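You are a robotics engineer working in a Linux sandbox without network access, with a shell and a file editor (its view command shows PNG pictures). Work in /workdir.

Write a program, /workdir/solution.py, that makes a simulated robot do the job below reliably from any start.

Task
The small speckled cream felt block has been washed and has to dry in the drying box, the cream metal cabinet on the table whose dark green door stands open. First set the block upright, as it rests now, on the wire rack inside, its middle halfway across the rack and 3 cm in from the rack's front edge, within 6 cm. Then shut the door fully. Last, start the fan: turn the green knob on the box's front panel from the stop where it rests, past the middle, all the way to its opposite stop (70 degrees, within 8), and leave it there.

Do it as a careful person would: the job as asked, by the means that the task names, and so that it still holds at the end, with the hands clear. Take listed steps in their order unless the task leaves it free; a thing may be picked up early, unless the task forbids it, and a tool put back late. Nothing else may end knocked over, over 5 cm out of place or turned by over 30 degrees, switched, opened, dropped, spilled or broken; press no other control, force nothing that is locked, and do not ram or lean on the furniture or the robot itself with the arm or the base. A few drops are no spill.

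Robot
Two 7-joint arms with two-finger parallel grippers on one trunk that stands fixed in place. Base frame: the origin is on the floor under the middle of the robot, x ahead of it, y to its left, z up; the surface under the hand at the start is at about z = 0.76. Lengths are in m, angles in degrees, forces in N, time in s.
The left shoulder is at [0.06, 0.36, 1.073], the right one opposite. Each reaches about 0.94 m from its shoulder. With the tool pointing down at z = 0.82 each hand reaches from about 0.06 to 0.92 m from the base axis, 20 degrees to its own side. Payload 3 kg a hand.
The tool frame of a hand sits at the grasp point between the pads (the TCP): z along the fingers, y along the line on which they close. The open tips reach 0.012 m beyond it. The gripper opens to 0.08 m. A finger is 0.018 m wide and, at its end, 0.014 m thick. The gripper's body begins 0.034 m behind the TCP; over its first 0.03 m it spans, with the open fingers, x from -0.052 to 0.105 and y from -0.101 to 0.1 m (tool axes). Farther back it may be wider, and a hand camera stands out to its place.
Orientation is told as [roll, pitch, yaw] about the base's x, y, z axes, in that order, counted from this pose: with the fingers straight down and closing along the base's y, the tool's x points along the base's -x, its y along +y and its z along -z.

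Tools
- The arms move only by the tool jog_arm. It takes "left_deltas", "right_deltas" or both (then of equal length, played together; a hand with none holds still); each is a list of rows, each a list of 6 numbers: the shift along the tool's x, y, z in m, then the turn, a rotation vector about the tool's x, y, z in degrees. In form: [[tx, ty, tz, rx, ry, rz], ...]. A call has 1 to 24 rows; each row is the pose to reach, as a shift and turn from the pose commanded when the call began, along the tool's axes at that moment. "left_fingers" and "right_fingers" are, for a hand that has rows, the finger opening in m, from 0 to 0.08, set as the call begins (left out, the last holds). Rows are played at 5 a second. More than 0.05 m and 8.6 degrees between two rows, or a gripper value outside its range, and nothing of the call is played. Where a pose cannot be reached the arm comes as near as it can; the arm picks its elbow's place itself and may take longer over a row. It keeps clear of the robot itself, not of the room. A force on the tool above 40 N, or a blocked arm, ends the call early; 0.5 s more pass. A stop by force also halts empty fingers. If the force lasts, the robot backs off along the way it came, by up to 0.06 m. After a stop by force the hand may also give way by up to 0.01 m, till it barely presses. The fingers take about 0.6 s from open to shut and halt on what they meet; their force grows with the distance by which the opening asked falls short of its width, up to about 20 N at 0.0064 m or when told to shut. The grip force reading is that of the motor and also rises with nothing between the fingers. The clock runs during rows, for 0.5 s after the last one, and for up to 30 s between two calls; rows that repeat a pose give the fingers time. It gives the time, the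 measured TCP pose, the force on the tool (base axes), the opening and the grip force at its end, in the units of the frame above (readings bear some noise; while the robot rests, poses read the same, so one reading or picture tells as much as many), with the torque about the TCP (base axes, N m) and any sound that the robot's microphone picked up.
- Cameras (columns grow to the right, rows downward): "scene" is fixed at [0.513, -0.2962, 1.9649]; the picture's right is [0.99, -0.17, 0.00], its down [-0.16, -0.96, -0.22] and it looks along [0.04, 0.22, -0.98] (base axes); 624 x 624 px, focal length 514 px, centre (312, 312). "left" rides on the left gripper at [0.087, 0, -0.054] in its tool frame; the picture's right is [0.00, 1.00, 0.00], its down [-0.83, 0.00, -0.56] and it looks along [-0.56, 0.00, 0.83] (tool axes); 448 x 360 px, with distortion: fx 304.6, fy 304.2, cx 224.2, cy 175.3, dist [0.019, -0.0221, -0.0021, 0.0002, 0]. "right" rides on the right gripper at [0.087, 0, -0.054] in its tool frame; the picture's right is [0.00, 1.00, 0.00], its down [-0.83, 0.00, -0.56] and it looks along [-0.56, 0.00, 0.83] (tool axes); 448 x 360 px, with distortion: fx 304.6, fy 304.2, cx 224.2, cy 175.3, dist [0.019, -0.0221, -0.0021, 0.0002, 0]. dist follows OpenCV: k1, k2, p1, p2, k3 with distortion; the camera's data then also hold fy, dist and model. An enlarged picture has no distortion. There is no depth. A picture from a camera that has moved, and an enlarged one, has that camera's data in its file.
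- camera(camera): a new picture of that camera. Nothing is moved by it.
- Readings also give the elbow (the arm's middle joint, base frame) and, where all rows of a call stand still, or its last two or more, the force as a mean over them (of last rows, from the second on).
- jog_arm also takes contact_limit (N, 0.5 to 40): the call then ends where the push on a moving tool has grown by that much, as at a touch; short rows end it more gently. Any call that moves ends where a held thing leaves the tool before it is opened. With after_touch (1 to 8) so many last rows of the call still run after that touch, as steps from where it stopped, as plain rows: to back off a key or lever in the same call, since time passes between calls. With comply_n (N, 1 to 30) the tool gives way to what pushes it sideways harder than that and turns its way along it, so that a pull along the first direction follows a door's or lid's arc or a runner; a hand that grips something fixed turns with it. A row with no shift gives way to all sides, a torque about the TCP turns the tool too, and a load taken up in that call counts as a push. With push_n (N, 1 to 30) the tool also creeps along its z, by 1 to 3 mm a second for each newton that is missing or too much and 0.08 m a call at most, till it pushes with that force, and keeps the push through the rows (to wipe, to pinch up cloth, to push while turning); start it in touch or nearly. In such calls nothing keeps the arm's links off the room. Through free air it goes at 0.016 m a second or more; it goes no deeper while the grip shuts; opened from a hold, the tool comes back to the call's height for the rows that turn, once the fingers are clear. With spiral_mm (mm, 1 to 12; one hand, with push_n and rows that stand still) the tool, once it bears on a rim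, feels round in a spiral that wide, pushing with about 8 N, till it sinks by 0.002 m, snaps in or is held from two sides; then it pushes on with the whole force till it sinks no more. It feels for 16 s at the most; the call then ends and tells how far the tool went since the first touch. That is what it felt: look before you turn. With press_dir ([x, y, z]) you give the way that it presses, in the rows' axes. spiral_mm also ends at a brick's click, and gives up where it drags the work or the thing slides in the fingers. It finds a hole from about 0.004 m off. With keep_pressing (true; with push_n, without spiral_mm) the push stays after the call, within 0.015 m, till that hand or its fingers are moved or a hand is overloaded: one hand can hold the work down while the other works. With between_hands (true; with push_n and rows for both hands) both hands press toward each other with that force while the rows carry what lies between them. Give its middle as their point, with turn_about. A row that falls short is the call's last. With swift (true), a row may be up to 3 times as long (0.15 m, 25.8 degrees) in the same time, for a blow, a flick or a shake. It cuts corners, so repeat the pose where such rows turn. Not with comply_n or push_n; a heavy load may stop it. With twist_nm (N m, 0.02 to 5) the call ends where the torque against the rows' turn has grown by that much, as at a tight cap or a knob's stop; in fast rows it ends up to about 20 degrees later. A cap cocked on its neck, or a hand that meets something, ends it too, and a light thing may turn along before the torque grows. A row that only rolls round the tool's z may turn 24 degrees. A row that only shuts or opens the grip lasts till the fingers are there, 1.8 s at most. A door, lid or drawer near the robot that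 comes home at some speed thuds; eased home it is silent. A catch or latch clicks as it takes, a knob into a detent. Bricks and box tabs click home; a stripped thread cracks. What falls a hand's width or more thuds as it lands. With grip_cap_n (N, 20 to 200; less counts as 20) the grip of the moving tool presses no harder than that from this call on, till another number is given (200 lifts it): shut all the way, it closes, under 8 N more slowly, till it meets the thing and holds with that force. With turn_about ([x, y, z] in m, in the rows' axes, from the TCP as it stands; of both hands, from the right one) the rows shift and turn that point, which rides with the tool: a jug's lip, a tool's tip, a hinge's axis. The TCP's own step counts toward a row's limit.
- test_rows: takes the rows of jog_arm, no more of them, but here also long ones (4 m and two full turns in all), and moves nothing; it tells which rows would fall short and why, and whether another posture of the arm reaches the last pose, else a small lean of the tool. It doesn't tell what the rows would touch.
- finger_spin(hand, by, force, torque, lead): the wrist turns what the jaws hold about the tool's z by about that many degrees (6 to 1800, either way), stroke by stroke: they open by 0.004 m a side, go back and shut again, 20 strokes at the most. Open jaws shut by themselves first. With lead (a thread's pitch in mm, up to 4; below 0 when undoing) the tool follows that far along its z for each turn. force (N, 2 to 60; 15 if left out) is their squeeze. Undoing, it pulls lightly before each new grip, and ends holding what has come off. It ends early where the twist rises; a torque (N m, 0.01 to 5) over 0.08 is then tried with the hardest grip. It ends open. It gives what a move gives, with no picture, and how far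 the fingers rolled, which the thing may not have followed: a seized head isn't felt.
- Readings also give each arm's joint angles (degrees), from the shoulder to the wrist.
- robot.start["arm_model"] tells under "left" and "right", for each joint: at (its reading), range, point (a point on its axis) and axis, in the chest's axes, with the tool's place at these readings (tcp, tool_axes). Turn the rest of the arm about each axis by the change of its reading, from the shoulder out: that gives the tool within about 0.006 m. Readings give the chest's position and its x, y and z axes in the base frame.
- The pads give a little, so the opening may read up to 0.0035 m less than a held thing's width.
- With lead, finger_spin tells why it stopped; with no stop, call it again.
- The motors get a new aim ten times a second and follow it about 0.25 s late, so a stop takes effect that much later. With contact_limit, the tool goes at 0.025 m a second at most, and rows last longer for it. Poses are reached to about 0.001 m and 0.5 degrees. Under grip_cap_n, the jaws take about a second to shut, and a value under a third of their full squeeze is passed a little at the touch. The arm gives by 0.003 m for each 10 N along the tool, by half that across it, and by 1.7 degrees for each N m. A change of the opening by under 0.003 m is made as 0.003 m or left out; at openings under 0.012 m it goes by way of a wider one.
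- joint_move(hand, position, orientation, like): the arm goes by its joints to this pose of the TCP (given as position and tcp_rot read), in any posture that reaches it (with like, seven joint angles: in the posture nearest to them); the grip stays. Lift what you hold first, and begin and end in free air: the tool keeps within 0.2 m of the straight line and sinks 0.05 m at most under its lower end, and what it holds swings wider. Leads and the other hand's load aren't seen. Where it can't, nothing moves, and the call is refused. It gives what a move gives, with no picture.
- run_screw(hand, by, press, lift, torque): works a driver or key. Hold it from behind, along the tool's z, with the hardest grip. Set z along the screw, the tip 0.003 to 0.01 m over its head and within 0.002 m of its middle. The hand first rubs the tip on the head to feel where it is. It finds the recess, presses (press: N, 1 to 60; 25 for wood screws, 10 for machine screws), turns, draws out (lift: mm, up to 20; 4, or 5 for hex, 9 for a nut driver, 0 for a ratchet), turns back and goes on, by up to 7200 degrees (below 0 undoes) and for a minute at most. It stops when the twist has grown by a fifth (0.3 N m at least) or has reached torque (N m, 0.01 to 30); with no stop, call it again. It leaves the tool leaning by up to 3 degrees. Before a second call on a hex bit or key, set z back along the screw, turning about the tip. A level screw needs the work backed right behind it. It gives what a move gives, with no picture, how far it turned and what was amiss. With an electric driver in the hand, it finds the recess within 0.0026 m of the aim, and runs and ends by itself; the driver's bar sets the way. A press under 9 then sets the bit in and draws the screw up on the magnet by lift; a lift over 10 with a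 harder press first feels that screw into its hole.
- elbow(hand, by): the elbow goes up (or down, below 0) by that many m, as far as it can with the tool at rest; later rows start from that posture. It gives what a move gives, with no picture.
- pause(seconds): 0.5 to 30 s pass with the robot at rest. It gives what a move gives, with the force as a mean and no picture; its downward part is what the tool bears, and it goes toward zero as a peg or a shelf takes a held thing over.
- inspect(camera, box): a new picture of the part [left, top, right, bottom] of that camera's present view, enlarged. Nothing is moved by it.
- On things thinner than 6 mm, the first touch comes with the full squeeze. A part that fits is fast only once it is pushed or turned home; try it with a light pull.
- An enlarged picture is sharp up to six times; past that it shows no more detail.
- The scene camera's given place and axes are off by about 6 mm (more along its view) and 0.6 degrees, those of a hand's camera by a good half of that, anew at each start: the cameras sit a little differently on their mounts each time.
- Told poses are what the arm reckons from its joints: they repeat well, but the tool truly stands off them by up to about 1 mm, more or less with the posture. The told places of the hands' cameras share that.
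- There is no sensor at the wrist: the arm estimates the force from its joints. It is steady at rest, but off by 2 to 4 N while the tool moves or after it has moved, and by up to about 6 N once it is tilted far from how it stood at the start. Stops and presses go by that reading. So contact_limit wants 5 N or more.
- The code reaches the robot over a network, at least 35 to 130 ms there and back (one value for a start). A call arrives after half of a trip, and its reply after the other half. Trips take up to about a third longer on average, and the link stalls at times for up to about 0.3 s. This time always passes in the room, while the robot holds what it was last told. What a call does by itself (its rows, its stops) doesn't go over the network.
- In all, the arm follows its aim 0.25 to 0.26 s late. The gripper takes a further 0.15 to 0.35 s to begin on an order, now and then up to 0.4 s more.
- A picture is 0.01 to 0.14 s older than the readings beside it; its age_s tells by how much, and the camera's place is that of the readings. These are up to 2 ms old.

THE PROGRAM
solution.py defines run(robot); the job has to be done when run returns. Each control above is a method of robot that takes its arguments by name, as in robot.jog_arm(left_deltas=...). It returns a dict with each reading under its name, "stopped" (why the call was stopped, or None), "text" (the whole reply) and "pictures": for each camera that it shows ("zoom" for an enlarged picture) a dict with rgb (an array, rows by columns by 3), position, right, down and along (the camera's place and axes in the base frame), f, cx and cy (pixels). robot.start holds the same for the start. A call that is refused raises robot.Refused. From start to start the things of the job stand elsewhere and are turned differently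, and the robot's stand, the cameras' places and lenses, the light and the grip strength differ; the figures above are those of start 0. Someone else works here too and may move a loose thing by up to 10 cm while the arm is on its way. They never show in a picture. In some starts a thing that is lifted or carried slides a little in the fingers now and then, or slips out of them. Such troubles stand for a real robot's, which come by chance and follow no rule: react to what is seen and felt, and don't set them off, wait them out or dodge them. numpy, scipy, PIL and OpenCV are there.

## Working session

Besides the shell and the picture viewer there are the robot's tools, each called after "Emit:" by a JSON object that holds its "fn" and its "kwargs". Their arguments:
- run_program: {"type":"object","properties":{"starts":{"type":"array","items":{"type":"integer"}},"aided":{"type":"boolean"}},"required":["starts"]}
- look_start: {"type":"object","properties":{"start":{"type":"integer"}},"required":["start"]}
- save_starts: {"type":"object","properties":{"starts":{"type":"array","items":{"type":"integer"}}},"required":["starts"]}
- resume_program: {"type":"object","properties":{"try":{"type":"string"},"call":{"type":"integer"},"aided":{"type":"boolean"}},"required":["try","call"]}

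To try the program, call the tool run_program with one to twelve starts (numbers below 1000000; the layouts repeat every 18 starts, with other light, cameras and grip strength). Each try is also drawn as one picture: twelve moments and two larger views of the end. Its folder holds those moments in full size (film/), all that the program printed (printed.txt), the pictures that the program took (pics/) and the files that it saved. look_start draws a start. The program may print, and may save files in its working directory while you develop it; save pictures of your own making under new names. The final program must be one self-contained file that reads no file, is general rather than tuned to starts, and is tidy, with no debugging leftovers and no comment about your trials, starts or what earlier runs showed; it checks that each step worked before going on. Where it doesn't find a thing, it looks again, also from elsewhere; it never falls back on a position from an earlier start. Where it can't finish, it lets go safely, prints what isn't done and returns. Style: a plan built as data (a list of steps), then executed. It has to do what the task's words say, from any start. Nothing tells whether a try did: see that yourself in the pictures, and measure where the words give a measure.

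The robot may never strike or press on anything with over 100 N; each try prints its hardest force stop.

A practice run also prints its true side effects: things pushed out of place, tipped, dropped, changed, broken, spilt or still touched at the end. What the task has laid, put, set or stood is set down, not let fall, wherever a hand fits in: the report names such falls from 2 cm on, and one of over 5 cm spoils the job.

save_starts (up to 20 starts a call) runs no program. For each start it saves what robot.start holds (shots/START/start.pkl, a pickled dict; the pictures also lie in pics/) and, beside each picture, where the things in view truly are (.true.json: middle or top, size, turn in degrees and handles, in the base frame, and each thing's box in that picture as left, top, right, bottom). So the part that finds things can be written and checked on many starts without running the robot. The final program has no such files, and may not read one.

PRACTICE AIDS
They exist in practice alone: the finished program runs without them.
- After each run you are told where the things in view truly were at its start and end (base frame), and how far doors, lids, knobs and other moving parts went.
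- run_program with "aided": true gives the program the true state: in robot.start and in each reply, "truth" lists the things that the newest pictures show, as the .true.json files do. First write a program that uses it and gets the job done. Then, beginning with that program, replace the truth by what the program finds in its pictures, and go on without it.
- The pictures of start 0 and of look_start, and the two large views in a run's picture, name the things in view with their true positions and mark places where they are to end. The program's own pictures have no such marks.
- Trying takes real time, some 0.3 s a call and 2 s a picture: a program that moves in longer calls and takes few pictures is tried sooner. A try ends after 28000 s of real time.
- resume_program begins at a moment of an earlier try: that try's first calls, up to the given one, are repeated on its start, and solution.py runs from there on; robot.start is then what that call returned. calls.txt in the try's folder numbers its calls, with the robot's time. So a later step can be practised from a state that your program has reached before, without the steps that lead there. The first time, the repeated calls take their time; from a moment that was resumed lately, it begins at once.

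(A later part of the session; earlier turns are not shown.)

Emit:
{"fn": "run_program", "kwargs": {"starts": [108,109,110,111,112,113,114,115,116,117,118,119]}}

```text
start 108: the program ran to its end; ended at 144 s after 90 calls; force stops 0; side effects: none; picture: runs/019_start108/film.png
truly, at the start (base frame, m): felt block middle [0.393, 0.249, 0.774], turned -85.0 degrees; drying box rack top [1.02, -0.22, 0.802], turned -90.0 degrees; drying box door middle [0.752, -0.092, 0.887], turned to 88.0 degrees (shut 0.0, open 110.0); drying box knob middle [0.894, -0.404, 0.84], turned to -35.0 degrees (shut -35.0, open 35.0); wooden plaque middle [0.695, 0.12, 0.768], turned -81.0 degrees; berry coaster middle [0.705, 0.305, 0.767], turned -10.0 degrees
truly, at the end (base frame, m): felt block middle [0.948, -0.212, 0.816], turned -75.0 degrees; drying box door middle [0.901, -0.226, 0.887], turned to -0.0 degrees (shut 0.0, open 110.0); drying box knob middle [0.894, -0.404, 0.84], turned to 34.7 degrees (shut -35.0, open 35.0); drying box cord middle [0.871, -0.54, 0.791]; drying box plug middle [0.82, -0.598, 0.92], turned 180.0 degrees; old plaque middle [0.47, 0.615, 0.769], turned -90.0 degrees; cork facing middle [0.47, 0.45, 0.761], turned -90.0 degrees; drying box fan middle [1.161, -0.215, 0.895], turned to 87717.8 degrees (shut 0.0, open 360.0)
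truly, parts that move: drying box door turns from 0 (shut) to 110 (open) degrees: 88 at the start, -0 to 88 on the way, -0 at the end; drying box knob turns from -35 (shut) to 35 (open) degrees: -35 at the start, -35 to 34.7 on the way, 34.7 at the end; press plate slides from 0 (shut) to 14 (open) mm: -0 at the start, -0 to -0 on the way, -0 at the end; press ram slides from 0 (shut) to 36 (open) mm: 0 at the start, 0 to 0 on the way, 0 at the end; press screw turns from 0 (shut) to 1620 (open) degrees: 0 at the start, 0 to 0 on the way, 0 at the end; drying box fan turns from 0 (shut) to 360 (open) degrees: 0 at the start, 0 to 87717.8 on the way, 87717.8 at the end
The block is on the rack, the door is shut and the knob is at its far stop.

start 109: the program ran to its end; ended at 139 s after 89 calls; force stops 0; side effects: none; picture: runs/019_start109/film.png
truly, at the start (base frame, m): felt block middle [0.423, 0.072, 0.774], turned 144.0 degrees; drying box rack top [1.02, -0.22, 0.802], turned -90.0 degrees; drying box door middle [0.752, -0.092, 0.887], turned to 88.0 degrees (shut 0.0, open 110.0); drying box knob middle [0.894, -0.404, 0.84], turned to -35.0 degrees (shut -35.0, open 35.0); drying box plug middle [0.82, -0.598, 0.92], turned 180.0 degrees; wooden plaque middle [0.695, 0.12, 0.768], turned -81.0 degrees
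truly, at the end (base frame, m): felt block middle [0.953, -0.216, 0.816], turned -165.0 degrees; drying box rack top [1.02, -0.22, 0.802], turned -90.0 degrees; drying box door middle [0.901, -0.226, 0.887], turned to -0.0 degrees (shut 0.0, open 110.0); drying box knob middle [0.894, -0.404, 0.84], turned to 34.4 degrees (shut -35.0, open 35.0); drying box cord middle [0.871, -0.54, 0.791]; drying box plug middle [0.82, -0.598, 0.92], turned 180.0 degrees; old plaque middle [0.47, 0.615, 0.769], turned -90.0 degrees; cork facing middle [0.47, 0.45, 0.761], turned -90.0 degrees; drying box fan middle [1.161, -0.215, 0.895], turned to 87394.2 degrees (shut 0.0, open 360.0)
truly, parts that move: drying box door turns from 0 (shut) to 110 (open) degrees: 88 at the start, -0 to 88 on the way, -0 at the end; drying box knob turns from -35 (shut) to 35 (open) degrees: -35 at the start, -35 to 34.4 on the way, 34.4 at the end; drying box fan turns from 0 (shut) to 360 (open) degrees: 0 at the start, 0 to 87394.2 on the way, 87394.2 at the end; press plate slides from 0 (shut) to 14 (open) mm: -0 at the start, -0 to -0 on the way, -0 at the end; press ram slides from 0 (shut) to 36 (open) mm: 0 at the start, 0 to 0 on the way, 0 at the end; press screw turns from 0 (shut) to 1620 (open) degrees: 0 at the start, 0 to 0 on the way, 0 at the end
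The block is on the rack, the door is shut and the knob is at its far stop.

start 110: the program ran to its end; ended at 143 s after 88 calls; force stops 0; side effects: none; picture: runs/019_start110/film.png
truly, at the start (base frame, m): felt block middle [0.368, 0.151, 0.774], turned -130.0 degrees; drying box rack top [0.97, -0.27, 0.802], turned -90.0 degrees; drying box door middle [0.702, -0.142, 0.887], turned to 88.0 degrees (shut 0.0, open 110.0); drying box knob middle [0.844, -0.454, 0.84], turned to -35.0 degrees (shut -35.0, open 35.0); wooden plaque middle [0.645, 0.07, 0.768], turned -81.0 degrees; berry coaster middle [0.655, 0.255, 0.767], turned -10.0 degrees; sponge middle [0.8, -0.005, 0.776]; wax tin middle [0.8, 0.195, 0.77], turned -90.0 degrees; blue flower coaster middle [0.62, 0.365, 0.767], turned -50.0 degrees; mixing cup middle [0.782, 0.308, 0.795], turned -90.0 degrees
truly, at the end (base frame, m): felt block middle [0.911, -0.263, 0.816], turned -165.0 degrees; drying box rack top [0.97, -0.27, 0.802], turned -90.0 degrees; drying box door middle [0.851, -0.276, 0.887], turned to -0.0 degrees (shut 0.0, open 110.0); drying box knob middle [0.844, -0.454, 0.84], turned to 34.2 degrees (shut -35.0, open 35.0); drying box cord middle [0.822, -0.59, 0.791]; drying box plug middle [0.77, -0.648, 0.92], turned -180.0 degrees; old plaque middle [0.42, 0.565, 0.769], turned -90.0 degrees; cork facing middle [0.42, 0.4, 0.761], turned -90.0 degrees; drying box fan middle [1.111, -0.265, 0.895], turned to 89983.5 degrees (shut 0.0, open 360.0)
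truly, parts that move: drying box door turns from 0 (shut) to 110 (open) degrees: 88 at the start, -0 to 88 on the way, -0 at the end; drying box knob turns from -35 (shut) to 35 (open) degrees: -35 at the start, -35 to 34.2 on the way, 34.2 at the end; drying box fan turns from 0 (shut) to 360 (open) degrees: 0 at the start, 0 to 89983.5 on the way, 89983.5 at the end; press plate slides from 0 (shut) to 14 (open) mm: -0 at the start, -0 to -0 on the way, -0 at the end; press screw turns from 0 (shut) to 1620 (open) degrees: 0 at the start, 0 to 0 on the way, 0 at the end
The block is on the rack, the door is shut and the knob is at its far stop.

start 111: the program ran to its end; ended at 142 s after 91 calls; force stops 0; side effects: none; picture: runs/019_start111/film.png
truly, at the start (base frame, m): felt block middle [0.266, 0.102, 0.774], turned -25.0 degrees; drying box rack top [0.87, -0.27, 0.802], turned -90.0 degrees; drying box door middle [0.602, -0.142, 0.887], turned to 88.0 degrees (shut 0.0, open 110.0); drying box knob middle [0.744, -0.454, 0.84], turned to -35.0 degrees (shut -35.0, open 35.0); wooden plaque middle [0.545, 0.07, 0.768], turned -81.0 degrees; sponge middle [0.7, -0.005, 0.776]; berry coaster middle [0.555, 0.255, 0.767], turned -10.0 degrees; wax tin middle [0.7, 0.195, 0.77], turned -90.0 degrees; mixing cup middle [0.682, 0.308, 0.795], turned -90.0 degrees; drying box plug middle [0.67, -0.648, 0.92], turned -180.0 degrees
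truly, at the end (base frame, m): felt block middle [0.814, -0.264, 0.816], turned 15.0 degrees; drying box rack top [0.87, -0.27, 0.802], turned -90.0 degrees; drying box door middle [0.751, -0.276, 0.887], turned to -0.0 degrees (shut 0.0, open 110.0); drying box knob middle [0.744, -0.454, 0.84], turned to 34.6 degrees (shut -35.0, open 35.0); drying box cord middle [0.722, -0.59, 0.791]; drying box plug middle [0.67, -0.648, 0.92], turned -180.0 degrees; old plaque middle [0.32, 0.565, 0.769], turned -90.0 degrees; plain coaster middle [0.545, 0.49, 0.767], turned -90.0 degrees; cork facing middle [0.32, 0.4, 0.761], turned -90.0 degrees; 34 mm flat brush middle [0.428, 0.702, 0.774], turned -155.0 degrees; drying box fan middle [1.011, -0.265, 0.895], turned to 82054.1 degrees (shut 0.0, open 360.0); blue flower coaster middle [0.52, 0.365, 0.767], turned -50.0 degrees
truly, parts that move: drying box door turns from 0 (shut) to 110 (open) degrees: 88 at the start, -0 to 88 on the way, -0 at the end; drying box knob turns from -35 (shut) to 35 (open) degrees: -35 at the start, -35 to 34.6 on the way, 34.6 at the end; drying box fan turns from 0 (shut) to 360 (open) degrees: 0 at the start, 0 to 82054.1 on the way, 82054.1 at the end; press plate slides from 0 (shut) to 14 (open) mm: -0 at the start, -0 to -0 on the way, -0 at the end; press screw turns from 0 (shut) to 1620 (open) degrees: 0 at the start, 0 to 0 on the way, 0 at the end
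The block is on the rack, the door is shut and the knob is at its far stop.

start 112: the program ran to its end; ended at 163 s after 109 calls; force stops 0; side effects: none; picture: runs/019_start112/film.png
truly, at the start (base frame, m): felt block middle [0.567, 0.348, 0.774], turned 91.0 degrees; drying box rack top [1.02, -0.22, 0.802], turned -90.0 degrees; drying box door middle [0.752, -0.092, 0.887], turned to 88.0 degrees (shut 0.0, open 110.0); drying box knob middle [0.894, -0.404, 0.84], turned to -35.0 degrees (shut -35.0, open 35.0); wooden plaque middle [0.695, 0.12, 0.768], turned -81.0 degrees; berry coaster middle [0.705, 0.305, 0.767], turned -10.0 degrees; drying box plug middle [0.82, -0.598, 0.92], turned 180.0 degrees; sponge middle [0.85, 0.045, 0.776]; wax tin middle [0.85, 0.245, 0.77], turned -90.0 degrees; mixing cup middle [0.832, 0.358, 0.795], turned -90.0 degrees; blue flower coaster middle [0.67, 0.415, 0.767], turned -50.0 degrees
truly, at the end (base frame, m): felt block middle [0.952, -0.215, 0.816], turned 104.0 degrees; drying box rack top [1.02, -0.22, 0.802], turned -90.0 degrees; drying box door middle [0.901, -0.226, 0.887], turned to -0.0 degrees (shut 0.0, open 110.0); drying box knob middle [0.894, -0.404, 0.84], turned to 34.1 degrees (shut -35.0, open 35.0); drying box cord middle [0.871, -0.54, 0.791]; drying box plug middle [0.82, -0.598, 0.92], turned 180.0 degrees; old plaque middle [0.47, 0.615, 0.769], turned -90.0 degrees; cork facing middle [0.47, 0.45, 0.761], turned -90.0 degrees; drying box fan middle [1.161, -0.215, 0.895], turned to 85775.9 degrees (shut 0.0, open 360.0)
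truly, parts that move: drying box door turns from 0 (shut) to 110 (open) degrees: 88 at the start, -0 to 88 on the way, -0 at the end; drying box knob turns from -35 (shut) to 35 (open) degrees: -35 at the start, -35 to 34.1 on the way, 34.1 at the end; drying box fan turns from 0 (shut) to 360 (open) degrees: 0 at the start, 0 to 85775.9 on the way, 85775.9 at the end; press plate slides from 0 (shut) to 14 (open) mm: -0 at the start, -0 to -0 on the way, -0 at the end; press screw turns from 0 (shut) to 1620 (open) degrees: 0 at the start, 0 to 0 on the way, 0 at the end
The block is on the rack, the door is shut and the knob is at its far stop.

start 113: the program ran to its end; ended at 141 s after 99 calls; force stops 0; side effects: none; picture: runs/019_start113/film.png
truly, at the start (base frame, m): felt block middle [0.417, 0.081, 0.774], turned -66.0 degrees; drying box rack top [0.97, -0.17, 0.802], turned -90.0 degrees; drying box door middle [0.702, -0.042, 0.887], turned to 88.0 degrees (shut 0.0, open 110.0); drying box knob middle [0.844, -0.354, 0.84], turned to -35.0 degrees (shut -35.0, open 35.0); wooden plaque middle [0.645, 0.17, 0.768], turned -81.0 degrees; sponge middle [0.8, 0.095, 0.776]; wax tin middle [0.8, 0.295, 0.77], turned -90.0 degrees; berry coaster middle [0.655, 0.355, 0.767], turned -10.0 degrees; drying box plug middle [0.77, -0.548, 0.92], turned -180.0 degrees; mixing cup middle [0.782, 0.408, 0.795], turned -90.0 degrees; press screw middle [1.07, 0.22, 0.963], turned to 0.0 degrees (shut 0.0, open 1620.0); bead bowl middle [0.9, 0.39, 0.783], turned -90.0 degrees; press ram middle [1.07, 0.2, 0.861], slid to 0.0 (shut 0.0, open 0.036); drying box cord middle [0.822, -0.49, 0.791]
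truly, at the end (base frame, m): felt block middle [0.91, -0.164, 0.816], turned -75.0 degrees; drying box door middle [0.851, -0.176, 0.887], turned to -0.0 degrees (shut 0.0, open 110.0); drying box knob middle [0.844, -0.354, 0.84], turned to 34.6 degrees (shut -35.0, open 35.0); drying box cord middle [0.822, -0.49, 0.791]; drying box plug middle [0.77, -0.548, 0.92], turned -180.0 degrees; cork facing middle [0.42, 0.5, 0.761], turned -90.0 degrees; old plaque middle [0.42, 0.665, 0.769], turned -90.0 degrees; drying box fan middle [1.111, -0.165, 0.895], turned to 85560.2 degrees (shut 0.0, open 360.0)
truly, parts that move: drying box door turns from 0 (shut) to 110 (open) degrees: 88 at the start, -0 to 88 on the way, -0 at the end; drying box knob turns from -35 (shut) to 35 (open) degrees: -35 at the start, -35 to 34.6 on the way, 34.6 at the end; press screw turns from 0 (shut) to 1620 (open) degrees: 0 at the start, 0 to 0 on the way, 0 at the end; press ram slides from 0 (shut) to 36 (open) mm: 0 at the start, 0 to 0 on the way, 0 at the end; drying box fan turns from 0 (shut) to 360 (open) degrees: 0 at the start, 0 to 85560.2 on the way, 85560.2 at the end; press plate slides from 0 (shut) to 14 (open) mm: -0 at the start, -0 to -0 on the way, -0 at the end
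The block is on the rack, the door is shut and the knob is at its far stop.

start 114: the program ran to its end; ended at 141 s after 89 calls; force stops 0; side effects: none; picture: runs/019_start114/film.png
truly, at the start (base frame, m): felt block middle [0.406, -0.011, 0.774], turned -61.0 degrees; drying box rack top [0.97, -0.32, 0.802], turned -90.0 degrees; drying box door middle [0.702, -0.192, 0.887], turned to 88.0 degrees (shut 0.0, open 110.0); drying box knob middle [0.844, -0.504, 0.84], turned to -35.0 degrees (shut -35.0, open 35.0); wooden plaque middle [0.645, 0.02, 0.768], turned -81.0 degrees; berry coaster middle [0.655, 0.205, 0.767], turned -10.0 degrees; sponge middle [0.8, -0.055, 0.776]; wax tin middle [0.8, 0.145, 0.77], turned -90.0 degrees; blue flower coaster middle [0.62, 0.315, 0.767], turned -50.0 degrees; mixing cup middle [0.782, 0.258, 0.795], turned -90.0 degrees; drying box plug middle [0.77, -0.698, 0.92], turned -180.0 degrees; cork facing middle [0.42, 0.35, 0.761], turned -90.0 degrees
truly, at the end (base frame, m): felt block middle [0.912, -0.314, 0.816], turned -75.0 degrees; drying box rack top [0.97, -0.32, 0.802], turned -90.0 degrees; drying box door middle [0.851, -0.326, 0.887], turned to -0.0 degrees (shut 0.0, open 110.0); drying box knob middle [0.844, -0.504, 0.84], turned to 35.0 degrees (shut -35.0, open 35.0); drying box cord middle [0.822, -0.64, 0.791]; drying box plug middle [0.77, -0.698, 0.92], turned -180.0 degrees; old plaque middle [0.42, 0.515, 0.769], turned -90.0 degrees; cork facing middle [0.42, 0.35, 0.761], turned -90.0 degrees; drying box fan middle [1.111, -0.315, 0.895], turned to 88041.5 degrees (shut 0.0, open 360.0)
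truly, parts that move: drying box door turns from 0 (shut) to 110 (open) degrees: 88 at the start, -0 to 88 on the way, -0 at the end; drying box knob turns from -35 (shut) to 35 (open) degrees: -35 at the start, -35 to 35 on the way, 35 at the end; press plate slides from 0 (shut) to 14 (open) mm: -0 at the start, -0 to -0 on the way, -0 at the end; press ram slides from 0 (shut) to 36 (open) mm: 0 at the start, 0 to 0 on the way, 0 at the end; press screw turns from 0 (shut) to 1620 (open) degrees: 0 at the start, 0 to 0 on the way, 0 at the end; drying box fan turns from 0 (shut) to 360 (open) degrees: 0 at the start, 0 to 88041.5 on the way, 88041.5 at the end
The block is on the rack, the door is shut and the knob is at its far stop.

start 115: the program ran to its end; ended at 160 s after 106 calls; force stops 0; side effects: none; picture: runs/019_start115/film.png
truly, at the start (base frame, m): felt block middle [0.482, 0.215, 0.774], turned -153.0 degrees; drying box rack top [1.02, -0.37, 0.802], turned -90.0 degrees; drying box door middle [0.752, -0.242, 0.887], turned to 88.0 degrees (shut 0.0, open 110.0); drying box knob middle [0.894, -0.554, 0.84], turned to -35.0 degrees (shut -35.0, open 35.0); wooden plaque middle [0.695, -0.03, 0.768], turned -81.0 degrees; berry coaster middle [0.705, 0.155, 0.767], turned -10.0 degrees; wax tin middle [0.85, 0.095, 0.77], turned -90.0 degrees; blue flower coaster middle [0.67, 0.265, 0.767], turned -50.0 degrees; mixing cup middle [0.832, 0.208, 0.795], turned -90.0 degrees; sponge middle [0.85, -0.105, 0.776]; paint cup middle [0.82, 0.3, 0.79], turned -90.0 degrees; cork facing middle [0.47, 0.3, 0.761], turned -90.0 degrees; bead bowl middle [0.95, 0.19, 0.783], turned -90.0 degrees; plain coaster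 middle [0.695, 0.39, 0.767], turned -90.0 degrees
truly, at the end (base frame, m): felt block middle [0.96, -0.363, 0.816], turned -166.0 degrees; drying box rack top [1.02, -0.37, 0.802], turned -90.0 degrees; drying box door middle [0.901, -0.376, 0.887], turned to -0.0 degrees (shut 0.0, open 110.0); drying box knob middle [0.894, -0.554, 0.84], turned to 35.0 degrees (shut -35.0, open 35.0); drying box cord middle [0.872, -0.69, 0.791]; drying box plug middle [0.82, -0.748, 0.92], turned -180.0 degrees; old plaque middle [0.47, 0.465, 0.769], turned -90.0 degrees; 34 mm flat brush middle [0.578, 0.602, 0.774], turned -155.0 degrees; drying box fan middle [1.161, -0.365, 0.895], turned to 94353.0 degrees (shut 0.0, open 360.0)
truly, parts that move: drying box door turns from 0 (shut) to 110 (open) degrees: 88 at the start, -0 to 88 on the way, -0 at the end; drying box knob turns from -35 (shut) to 35 (open) degrees: -35 at the start, -35 to 35 on the way, 35 at the end; press plate slides from 0 (shut) to 14 (open) mm: -0 at the start, -0 to -0 on the way, -0 at the end; press ram slides from 0 (shut) to 36 (open) mm: 0 at the start, 0 to 0 on the way, 0 at the end; press screw turns from 0 (shut) to 1620 (open) degrees: 0 at the start, 0 to 0 on the way, 0 at the end; drying box fan turns from 0 (shut) to 360 (open) degrees: 0 at the start, 0 to 94353 on the way, 94353 at the end
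Could not bring the block to the box: the block has slipped out of the fingers.
The block is on the rack, the door is shut and the knob is at its far stop.

start 116: the program ran to its end; ended at 178 s after 110 calls; force stops 0; side effects: none; picture: runs/019_start116/film.png
truly, at the start (base frame, m): felt block middle [0.423, 0.344, 0.774], turned -148.0 degrees; drying box rack top [0.97, -0.17, 0.802], turned -90.0 degrees; drying box door middle [0.702, -0.042, 0.887], turned to 88.0 degrees (shut 0.0, open 110.0); drying box knob middle [0.844, -0.354, 0.84], turned to -35.0 degrees (shut -35.0, open 35.0); wooden plaque middle [0.645, 0.17, 0.768], turned -81.0 degrees; sponge middle [0.8, 0.095, 0.776]; drying box plug middle [0.77, -0.548, 0.92], turned -180.0 degrees; wax tin middle [0.8, 0.295, 0.77], turned -90.0 degrees; berry coaster middle [0.655, 0.355, 0.767], turned -10.0 degrees; press screw middle [1.07, 0.22, 0.963], turned to 0.0 degrees (shut 0.0, open 1620.0); mixing cup middle [0.782, 0.408, 0.795], turned -90.0 degrees
truly, at the end (base frame, m): felt block middle [0.915, -0.163, 0.816], turned -165.0 degrees; drying box rack top [0.97, -0.17, 0.802], turned -90.0 degrees; drying box door middle [0.851, -0.176, 0.887], turned to -0.0 degrees (shut 0.0, open 110.0); drying box knob middle [0.844, -0.354, 0.84], turned to 35.0 degrees (shut -35.0, open 35.0); drying box cord middle [0.822, -0.49, 0.791]; drying box plug middle [0.77, -0.548, 0.92], turned -180.0 degrees; cork facing middle [0.42, 0.5, 0.761], turned -90.0 degrees; old plaque middle [0.42, 0.665, 0.769], turned -90.0 degrees; drying box fan middle [1.111, -0.165, 0.895], turned to 96403.0 degrees (shut 0.0, open 360.0)
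truly, parts that move: drying box door turns from 0 (shut) to 110 (open) degrees: 88 at the start, -0 to 88 on the way, -0 at the end; drying box knob turns from -35 (shut) to 35 (open) degrees: -35 at the start, -35 to 35 on the way, 35 at the end; press screw turns from 0 (shut) to 1620 (open) degrees: 0 at the start, 0 to 0 on the way, 0 at the end; drying box fan turns from 0 (shut) to 360 (open) degrees: 0 at the start, 0 to 96403 on the way, 96403 at the end; press plate slides from 0 (shut) to 14 (open) mm: -0 at the start, -0 to -0 on the way, -0 at the end
The block is on the rack, the door is shut and the knob is at its far stop.

start 117: the program ran to its end; ended at 143 s after 90 calls; force stops 0; side effects: none; picture: runs/019_start117/film.png
truly, at the start (base frame, m): felt block middle [0.425, -0.064, 0.774], turned 32.0 degrees; drying box rack top [0.87, -0.47, 0.802], turned -90.0 degrees; drying box door middle [0.602, -0.342, 0.887], turned to 88.0 degrees (shut 0.0, open 110.0); drying box knob middle [0.744, -0.654, 0.84], turned to -35.0 degrees (shut -35.0, open 35.0); berry coaster middle [0.555, 0.055, 0.767], turned -10.0 degrees; wooden plaque middle [0.545, -0.13, 0.768], turned -81.0 degrees; mixing cup middle [0.682, 0.108, 0.795], turned -90.0 degrees; wax tin middle [0.7, -0.005, 0.77], turned -90.0 degrees; blue flower coaster middle [0.52, 0.165, 0.767], turned -50.0 degrees; paint cup middle [0.67, 0.2, 0.79], turned -90.0 degrees; sponge middle [0.7, -0.205, 0.776]; bead bowl middle [0.8, 0.09, 0.783], turned -90.0 degrees; bead jar lid middle [0.82, 0.21, 0.847], turned -90.0 degrees; plain coaster middle [0.545, 0.29, 0.767], turned -90.0 degrees; cork facing middle [0.32, 0.2, 0.761], turned -90.0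 degrees; bead jar middle [0.82, 0.21, 0.805], turned -90.0 degrees
truly, at the end (base frame, m): felt block middle [0.809, -0.463, 0.816], turned 15.0 degrees; drying box rack top [0.87, -0.47, 0.802], turned -90.0 degrees; drying box door middle [0.751, -0.476, 0.887], turned to -0.0 degrees (shut 0.0, open 110.0); drying box knob middle [0.744, -0.654, 0.84], turned to 34.6 degrees (shut -35.0, open 35.0); drying box cord middle [0.722, -0.79, 0.791]; drying box plug middle [0.67, -0.848, 0.92], turned -180.0 degrees; old plaque middle [0.32, 0.365, 0.769], turned -90.0 degrees; drying box fan middle [1.011, -0.465, 0.895], turned to 87178.4 degrees (shut 0.0, open 360.0)
truly, parts that move: drying box door turns from 0 (shut) to 110 (open) degrees: 88 at the start, -0 to 88 on the way, -0 at the end; drying box knob turns from -35 (shut) to 35 (open) degrees: -35 at the start, -35 to 34.6 on the way, 34.6 at the end; press screw turns from 0 (shut) to 1620 (open) degrees: 0 at the start, 0 to 0 on the way, 0 at the end; drying box fan turns from 0 (shut) to 360 (open) degrees: 0 at the start, 0 to 87178.4 on the way, 87178.4 at the end; press plate slides from 0 (shut) to 14 (open) mm: -0 at the start, -0 to -0 on the way, -0 at the end; press ram slides from 0 (shut) to 36 (open) mm: 0 at the start, 0 to 0 on the way, 0 at the end
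The block is on the rack, the door is shut and the knob is at its far stop.

start 118: the program ran to its end; ended at 155 s after 106 calls; force stops 0; side effects: none; picture: runs/019_start118/film.png
truly, at the start (base frame, m): felt block middle [0.458, 0.261, 0.774], turned -82.0 degrees; drying box rack top [1.02, -0.22, 0.802], turned -90.0 degrees; drying box door middle [0.752, -0.092, 0.887], turned to 88.0 degrees (shut 0.0, open 110.0); drying box knob middle [0.894, -0.404, 0.84], turned to -35.0 degrees (shut -35.0, open 35.0); wooden plaque middle [0.695, 0.12, 0.768], turned -81.0 degrees; drying box plug middle [0.82, -0.598, 0.92], turned 180.0 degrees; berry coaster middle [0.705, 0.305, 0.767], turned -10.0 degrees; sponge middle [0.85, 0.045, 0.776]; blue flower coaster middle [0.67, 0.415, 0.767], turned -50.0 degrees; wax tin middle [0.85, 0.245, 0.77], turned -90.0 degrees
truly, at the end (base frame, m): felt block middle [0.95, -0.213, 0.816], turned -75.0 degrees; drying box rack top [1.02, -0.22, 0.802], turned -90.0 degrees; drying box door middle [0.901, -0.226, 0.887], turned to -0.0 degrees (shut 0.0, open 110.0); drying box knob middle [0.894, -0.404, 0.84], turned to 34.8 degrees (shut -35.0, open 35.0); drying box cord middle [0.871, -0.54, 0.791]; drying box plug middle [0.82, -0.598, 0.92], turned 180.0 degrees; cork facing middle [0.47, 0.45, 0.761], turned -90.0 degrees; drying box fan middle [1.161, -0.215, 0.895], turned to 84265.6 degrees (shut 0.0, open 360.0)
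truly, parts that move: drying box door turns from 0 (shut) to 110 (open) degrees: 88 at the start, -0 to 88 on the way, -0 at the end; drying box knob turns from -35 (shut) to 35 (open) degrees: -35 at the start, -35 to 34.8 on the way, 34.8 at the end; drying box fan turns from 0 (shut) to 360 (open) degrees: 0 at the start, 0 to 84265.6 on the way, 84265.6 at the end; press plate slides from 0 (shut) to 14 (open) mm: -0 at the start, -0 to -0 on the way, -0 at the end; press ram slides from 0 (shut) to 36 (open) mm: 0 at the start, 0 to 0 on the way, 0 at the end; press screw turns from 0 (shut) to 1620 (open) degrees: 0 at the start, 0 to 0 on the way, 0 at the end
Could not bring the block to the box: the block has slipped out of the fingers.
The block is on the rack, the door is shut and the knob is at its far stop.

start 119: the program ran to its end; ended at 139 s after 89 calls; force stops 0; side effects: none; picture: runs/019_start119/film.png
truly, at the start (base frame, m): felt block middle [0.459, 0.252, 0.774], turned -161.0 degrees; drying box rack top [0.92, -0.22, 0.802], turned -90.0 degrees; drying box door middle [0.652, -0.092, 0.887], turned to 88.0 degrees (shut 0.0, open 110.0); drying box knob middle [0.794, -0.404, 0.84], turned to -35.0 degrees (shut -35.0, open 35.0); wooden plaque middle [0.595, 0.12, 0.768], turned -81.0 degrees; drying box plug middle [0.72, -0.598, 0.92], turned -180.0 degrees
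truly, at the end (base frame, m): felt block middle [0.862, -0.213, 0.816], turned -166.0 degrees; drying box rack top [0.92, -0.22, 0.802], turned -90.0 degrees; drying box door middle [0.801, -0.226, 0.887], turned to -0.0 degrees (shut 0.0, open 110.0); drying box knob middle [0.794, -0.404, 0.84], turned to 34.9 degrees (shut -35.0, open 35.0); drying box cord middle [0.772, -0.54, 0.791]; drying box plug middle [0.72, -0.598, 0.92], turned -180.0 degrees; old plaque middle [0.37, 0.615, 0.769], turned -90.0 degrees; cork facing middle [0.37, 0.45, 0.761], turned -90.0 degrees; plain coaster middle [0.595, 0.54, 0.767], turned -90.0 degrees; blue flower coaster middle [0.57, 0.415, 0.767], turned -50.0 degrees; drying box fan middle [1.061, -0.215, 0.895], turned to 83294.7 degrees (shut 0.0, open 360.0)
truly, parts that move: drying box door turns from 0 (shut) to 110 (open) degrees: 88 at the start, -0 to 88 on the way, -0 at the end; drying box knob turns from -35 (shut) to 35 (open) degrees: -35 at the start, -35 to 34.9 on the way, 34.9 at the end; press plate slides from 0 (shut) to 14 (open) mm: -0 at the start, -0 to -0 on the way, -0 at the end; press ram slides from 0 (shut) to 36 (open) mm: 0 at the start, 0 to 0 on the way, 0 at the end; press screw turns from 0 (shut) to 1620 (open) degrees: 0 at the start, 0 to 0 on the way, 0 at the end; drying box fan turns from 0 (shut) to 360 (open) degrees: 0 at the start, 0 to 83294.7 on the way, 83294.7 at the end
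The block is on the rack, the door is shut and the knob is at its far stop.
```

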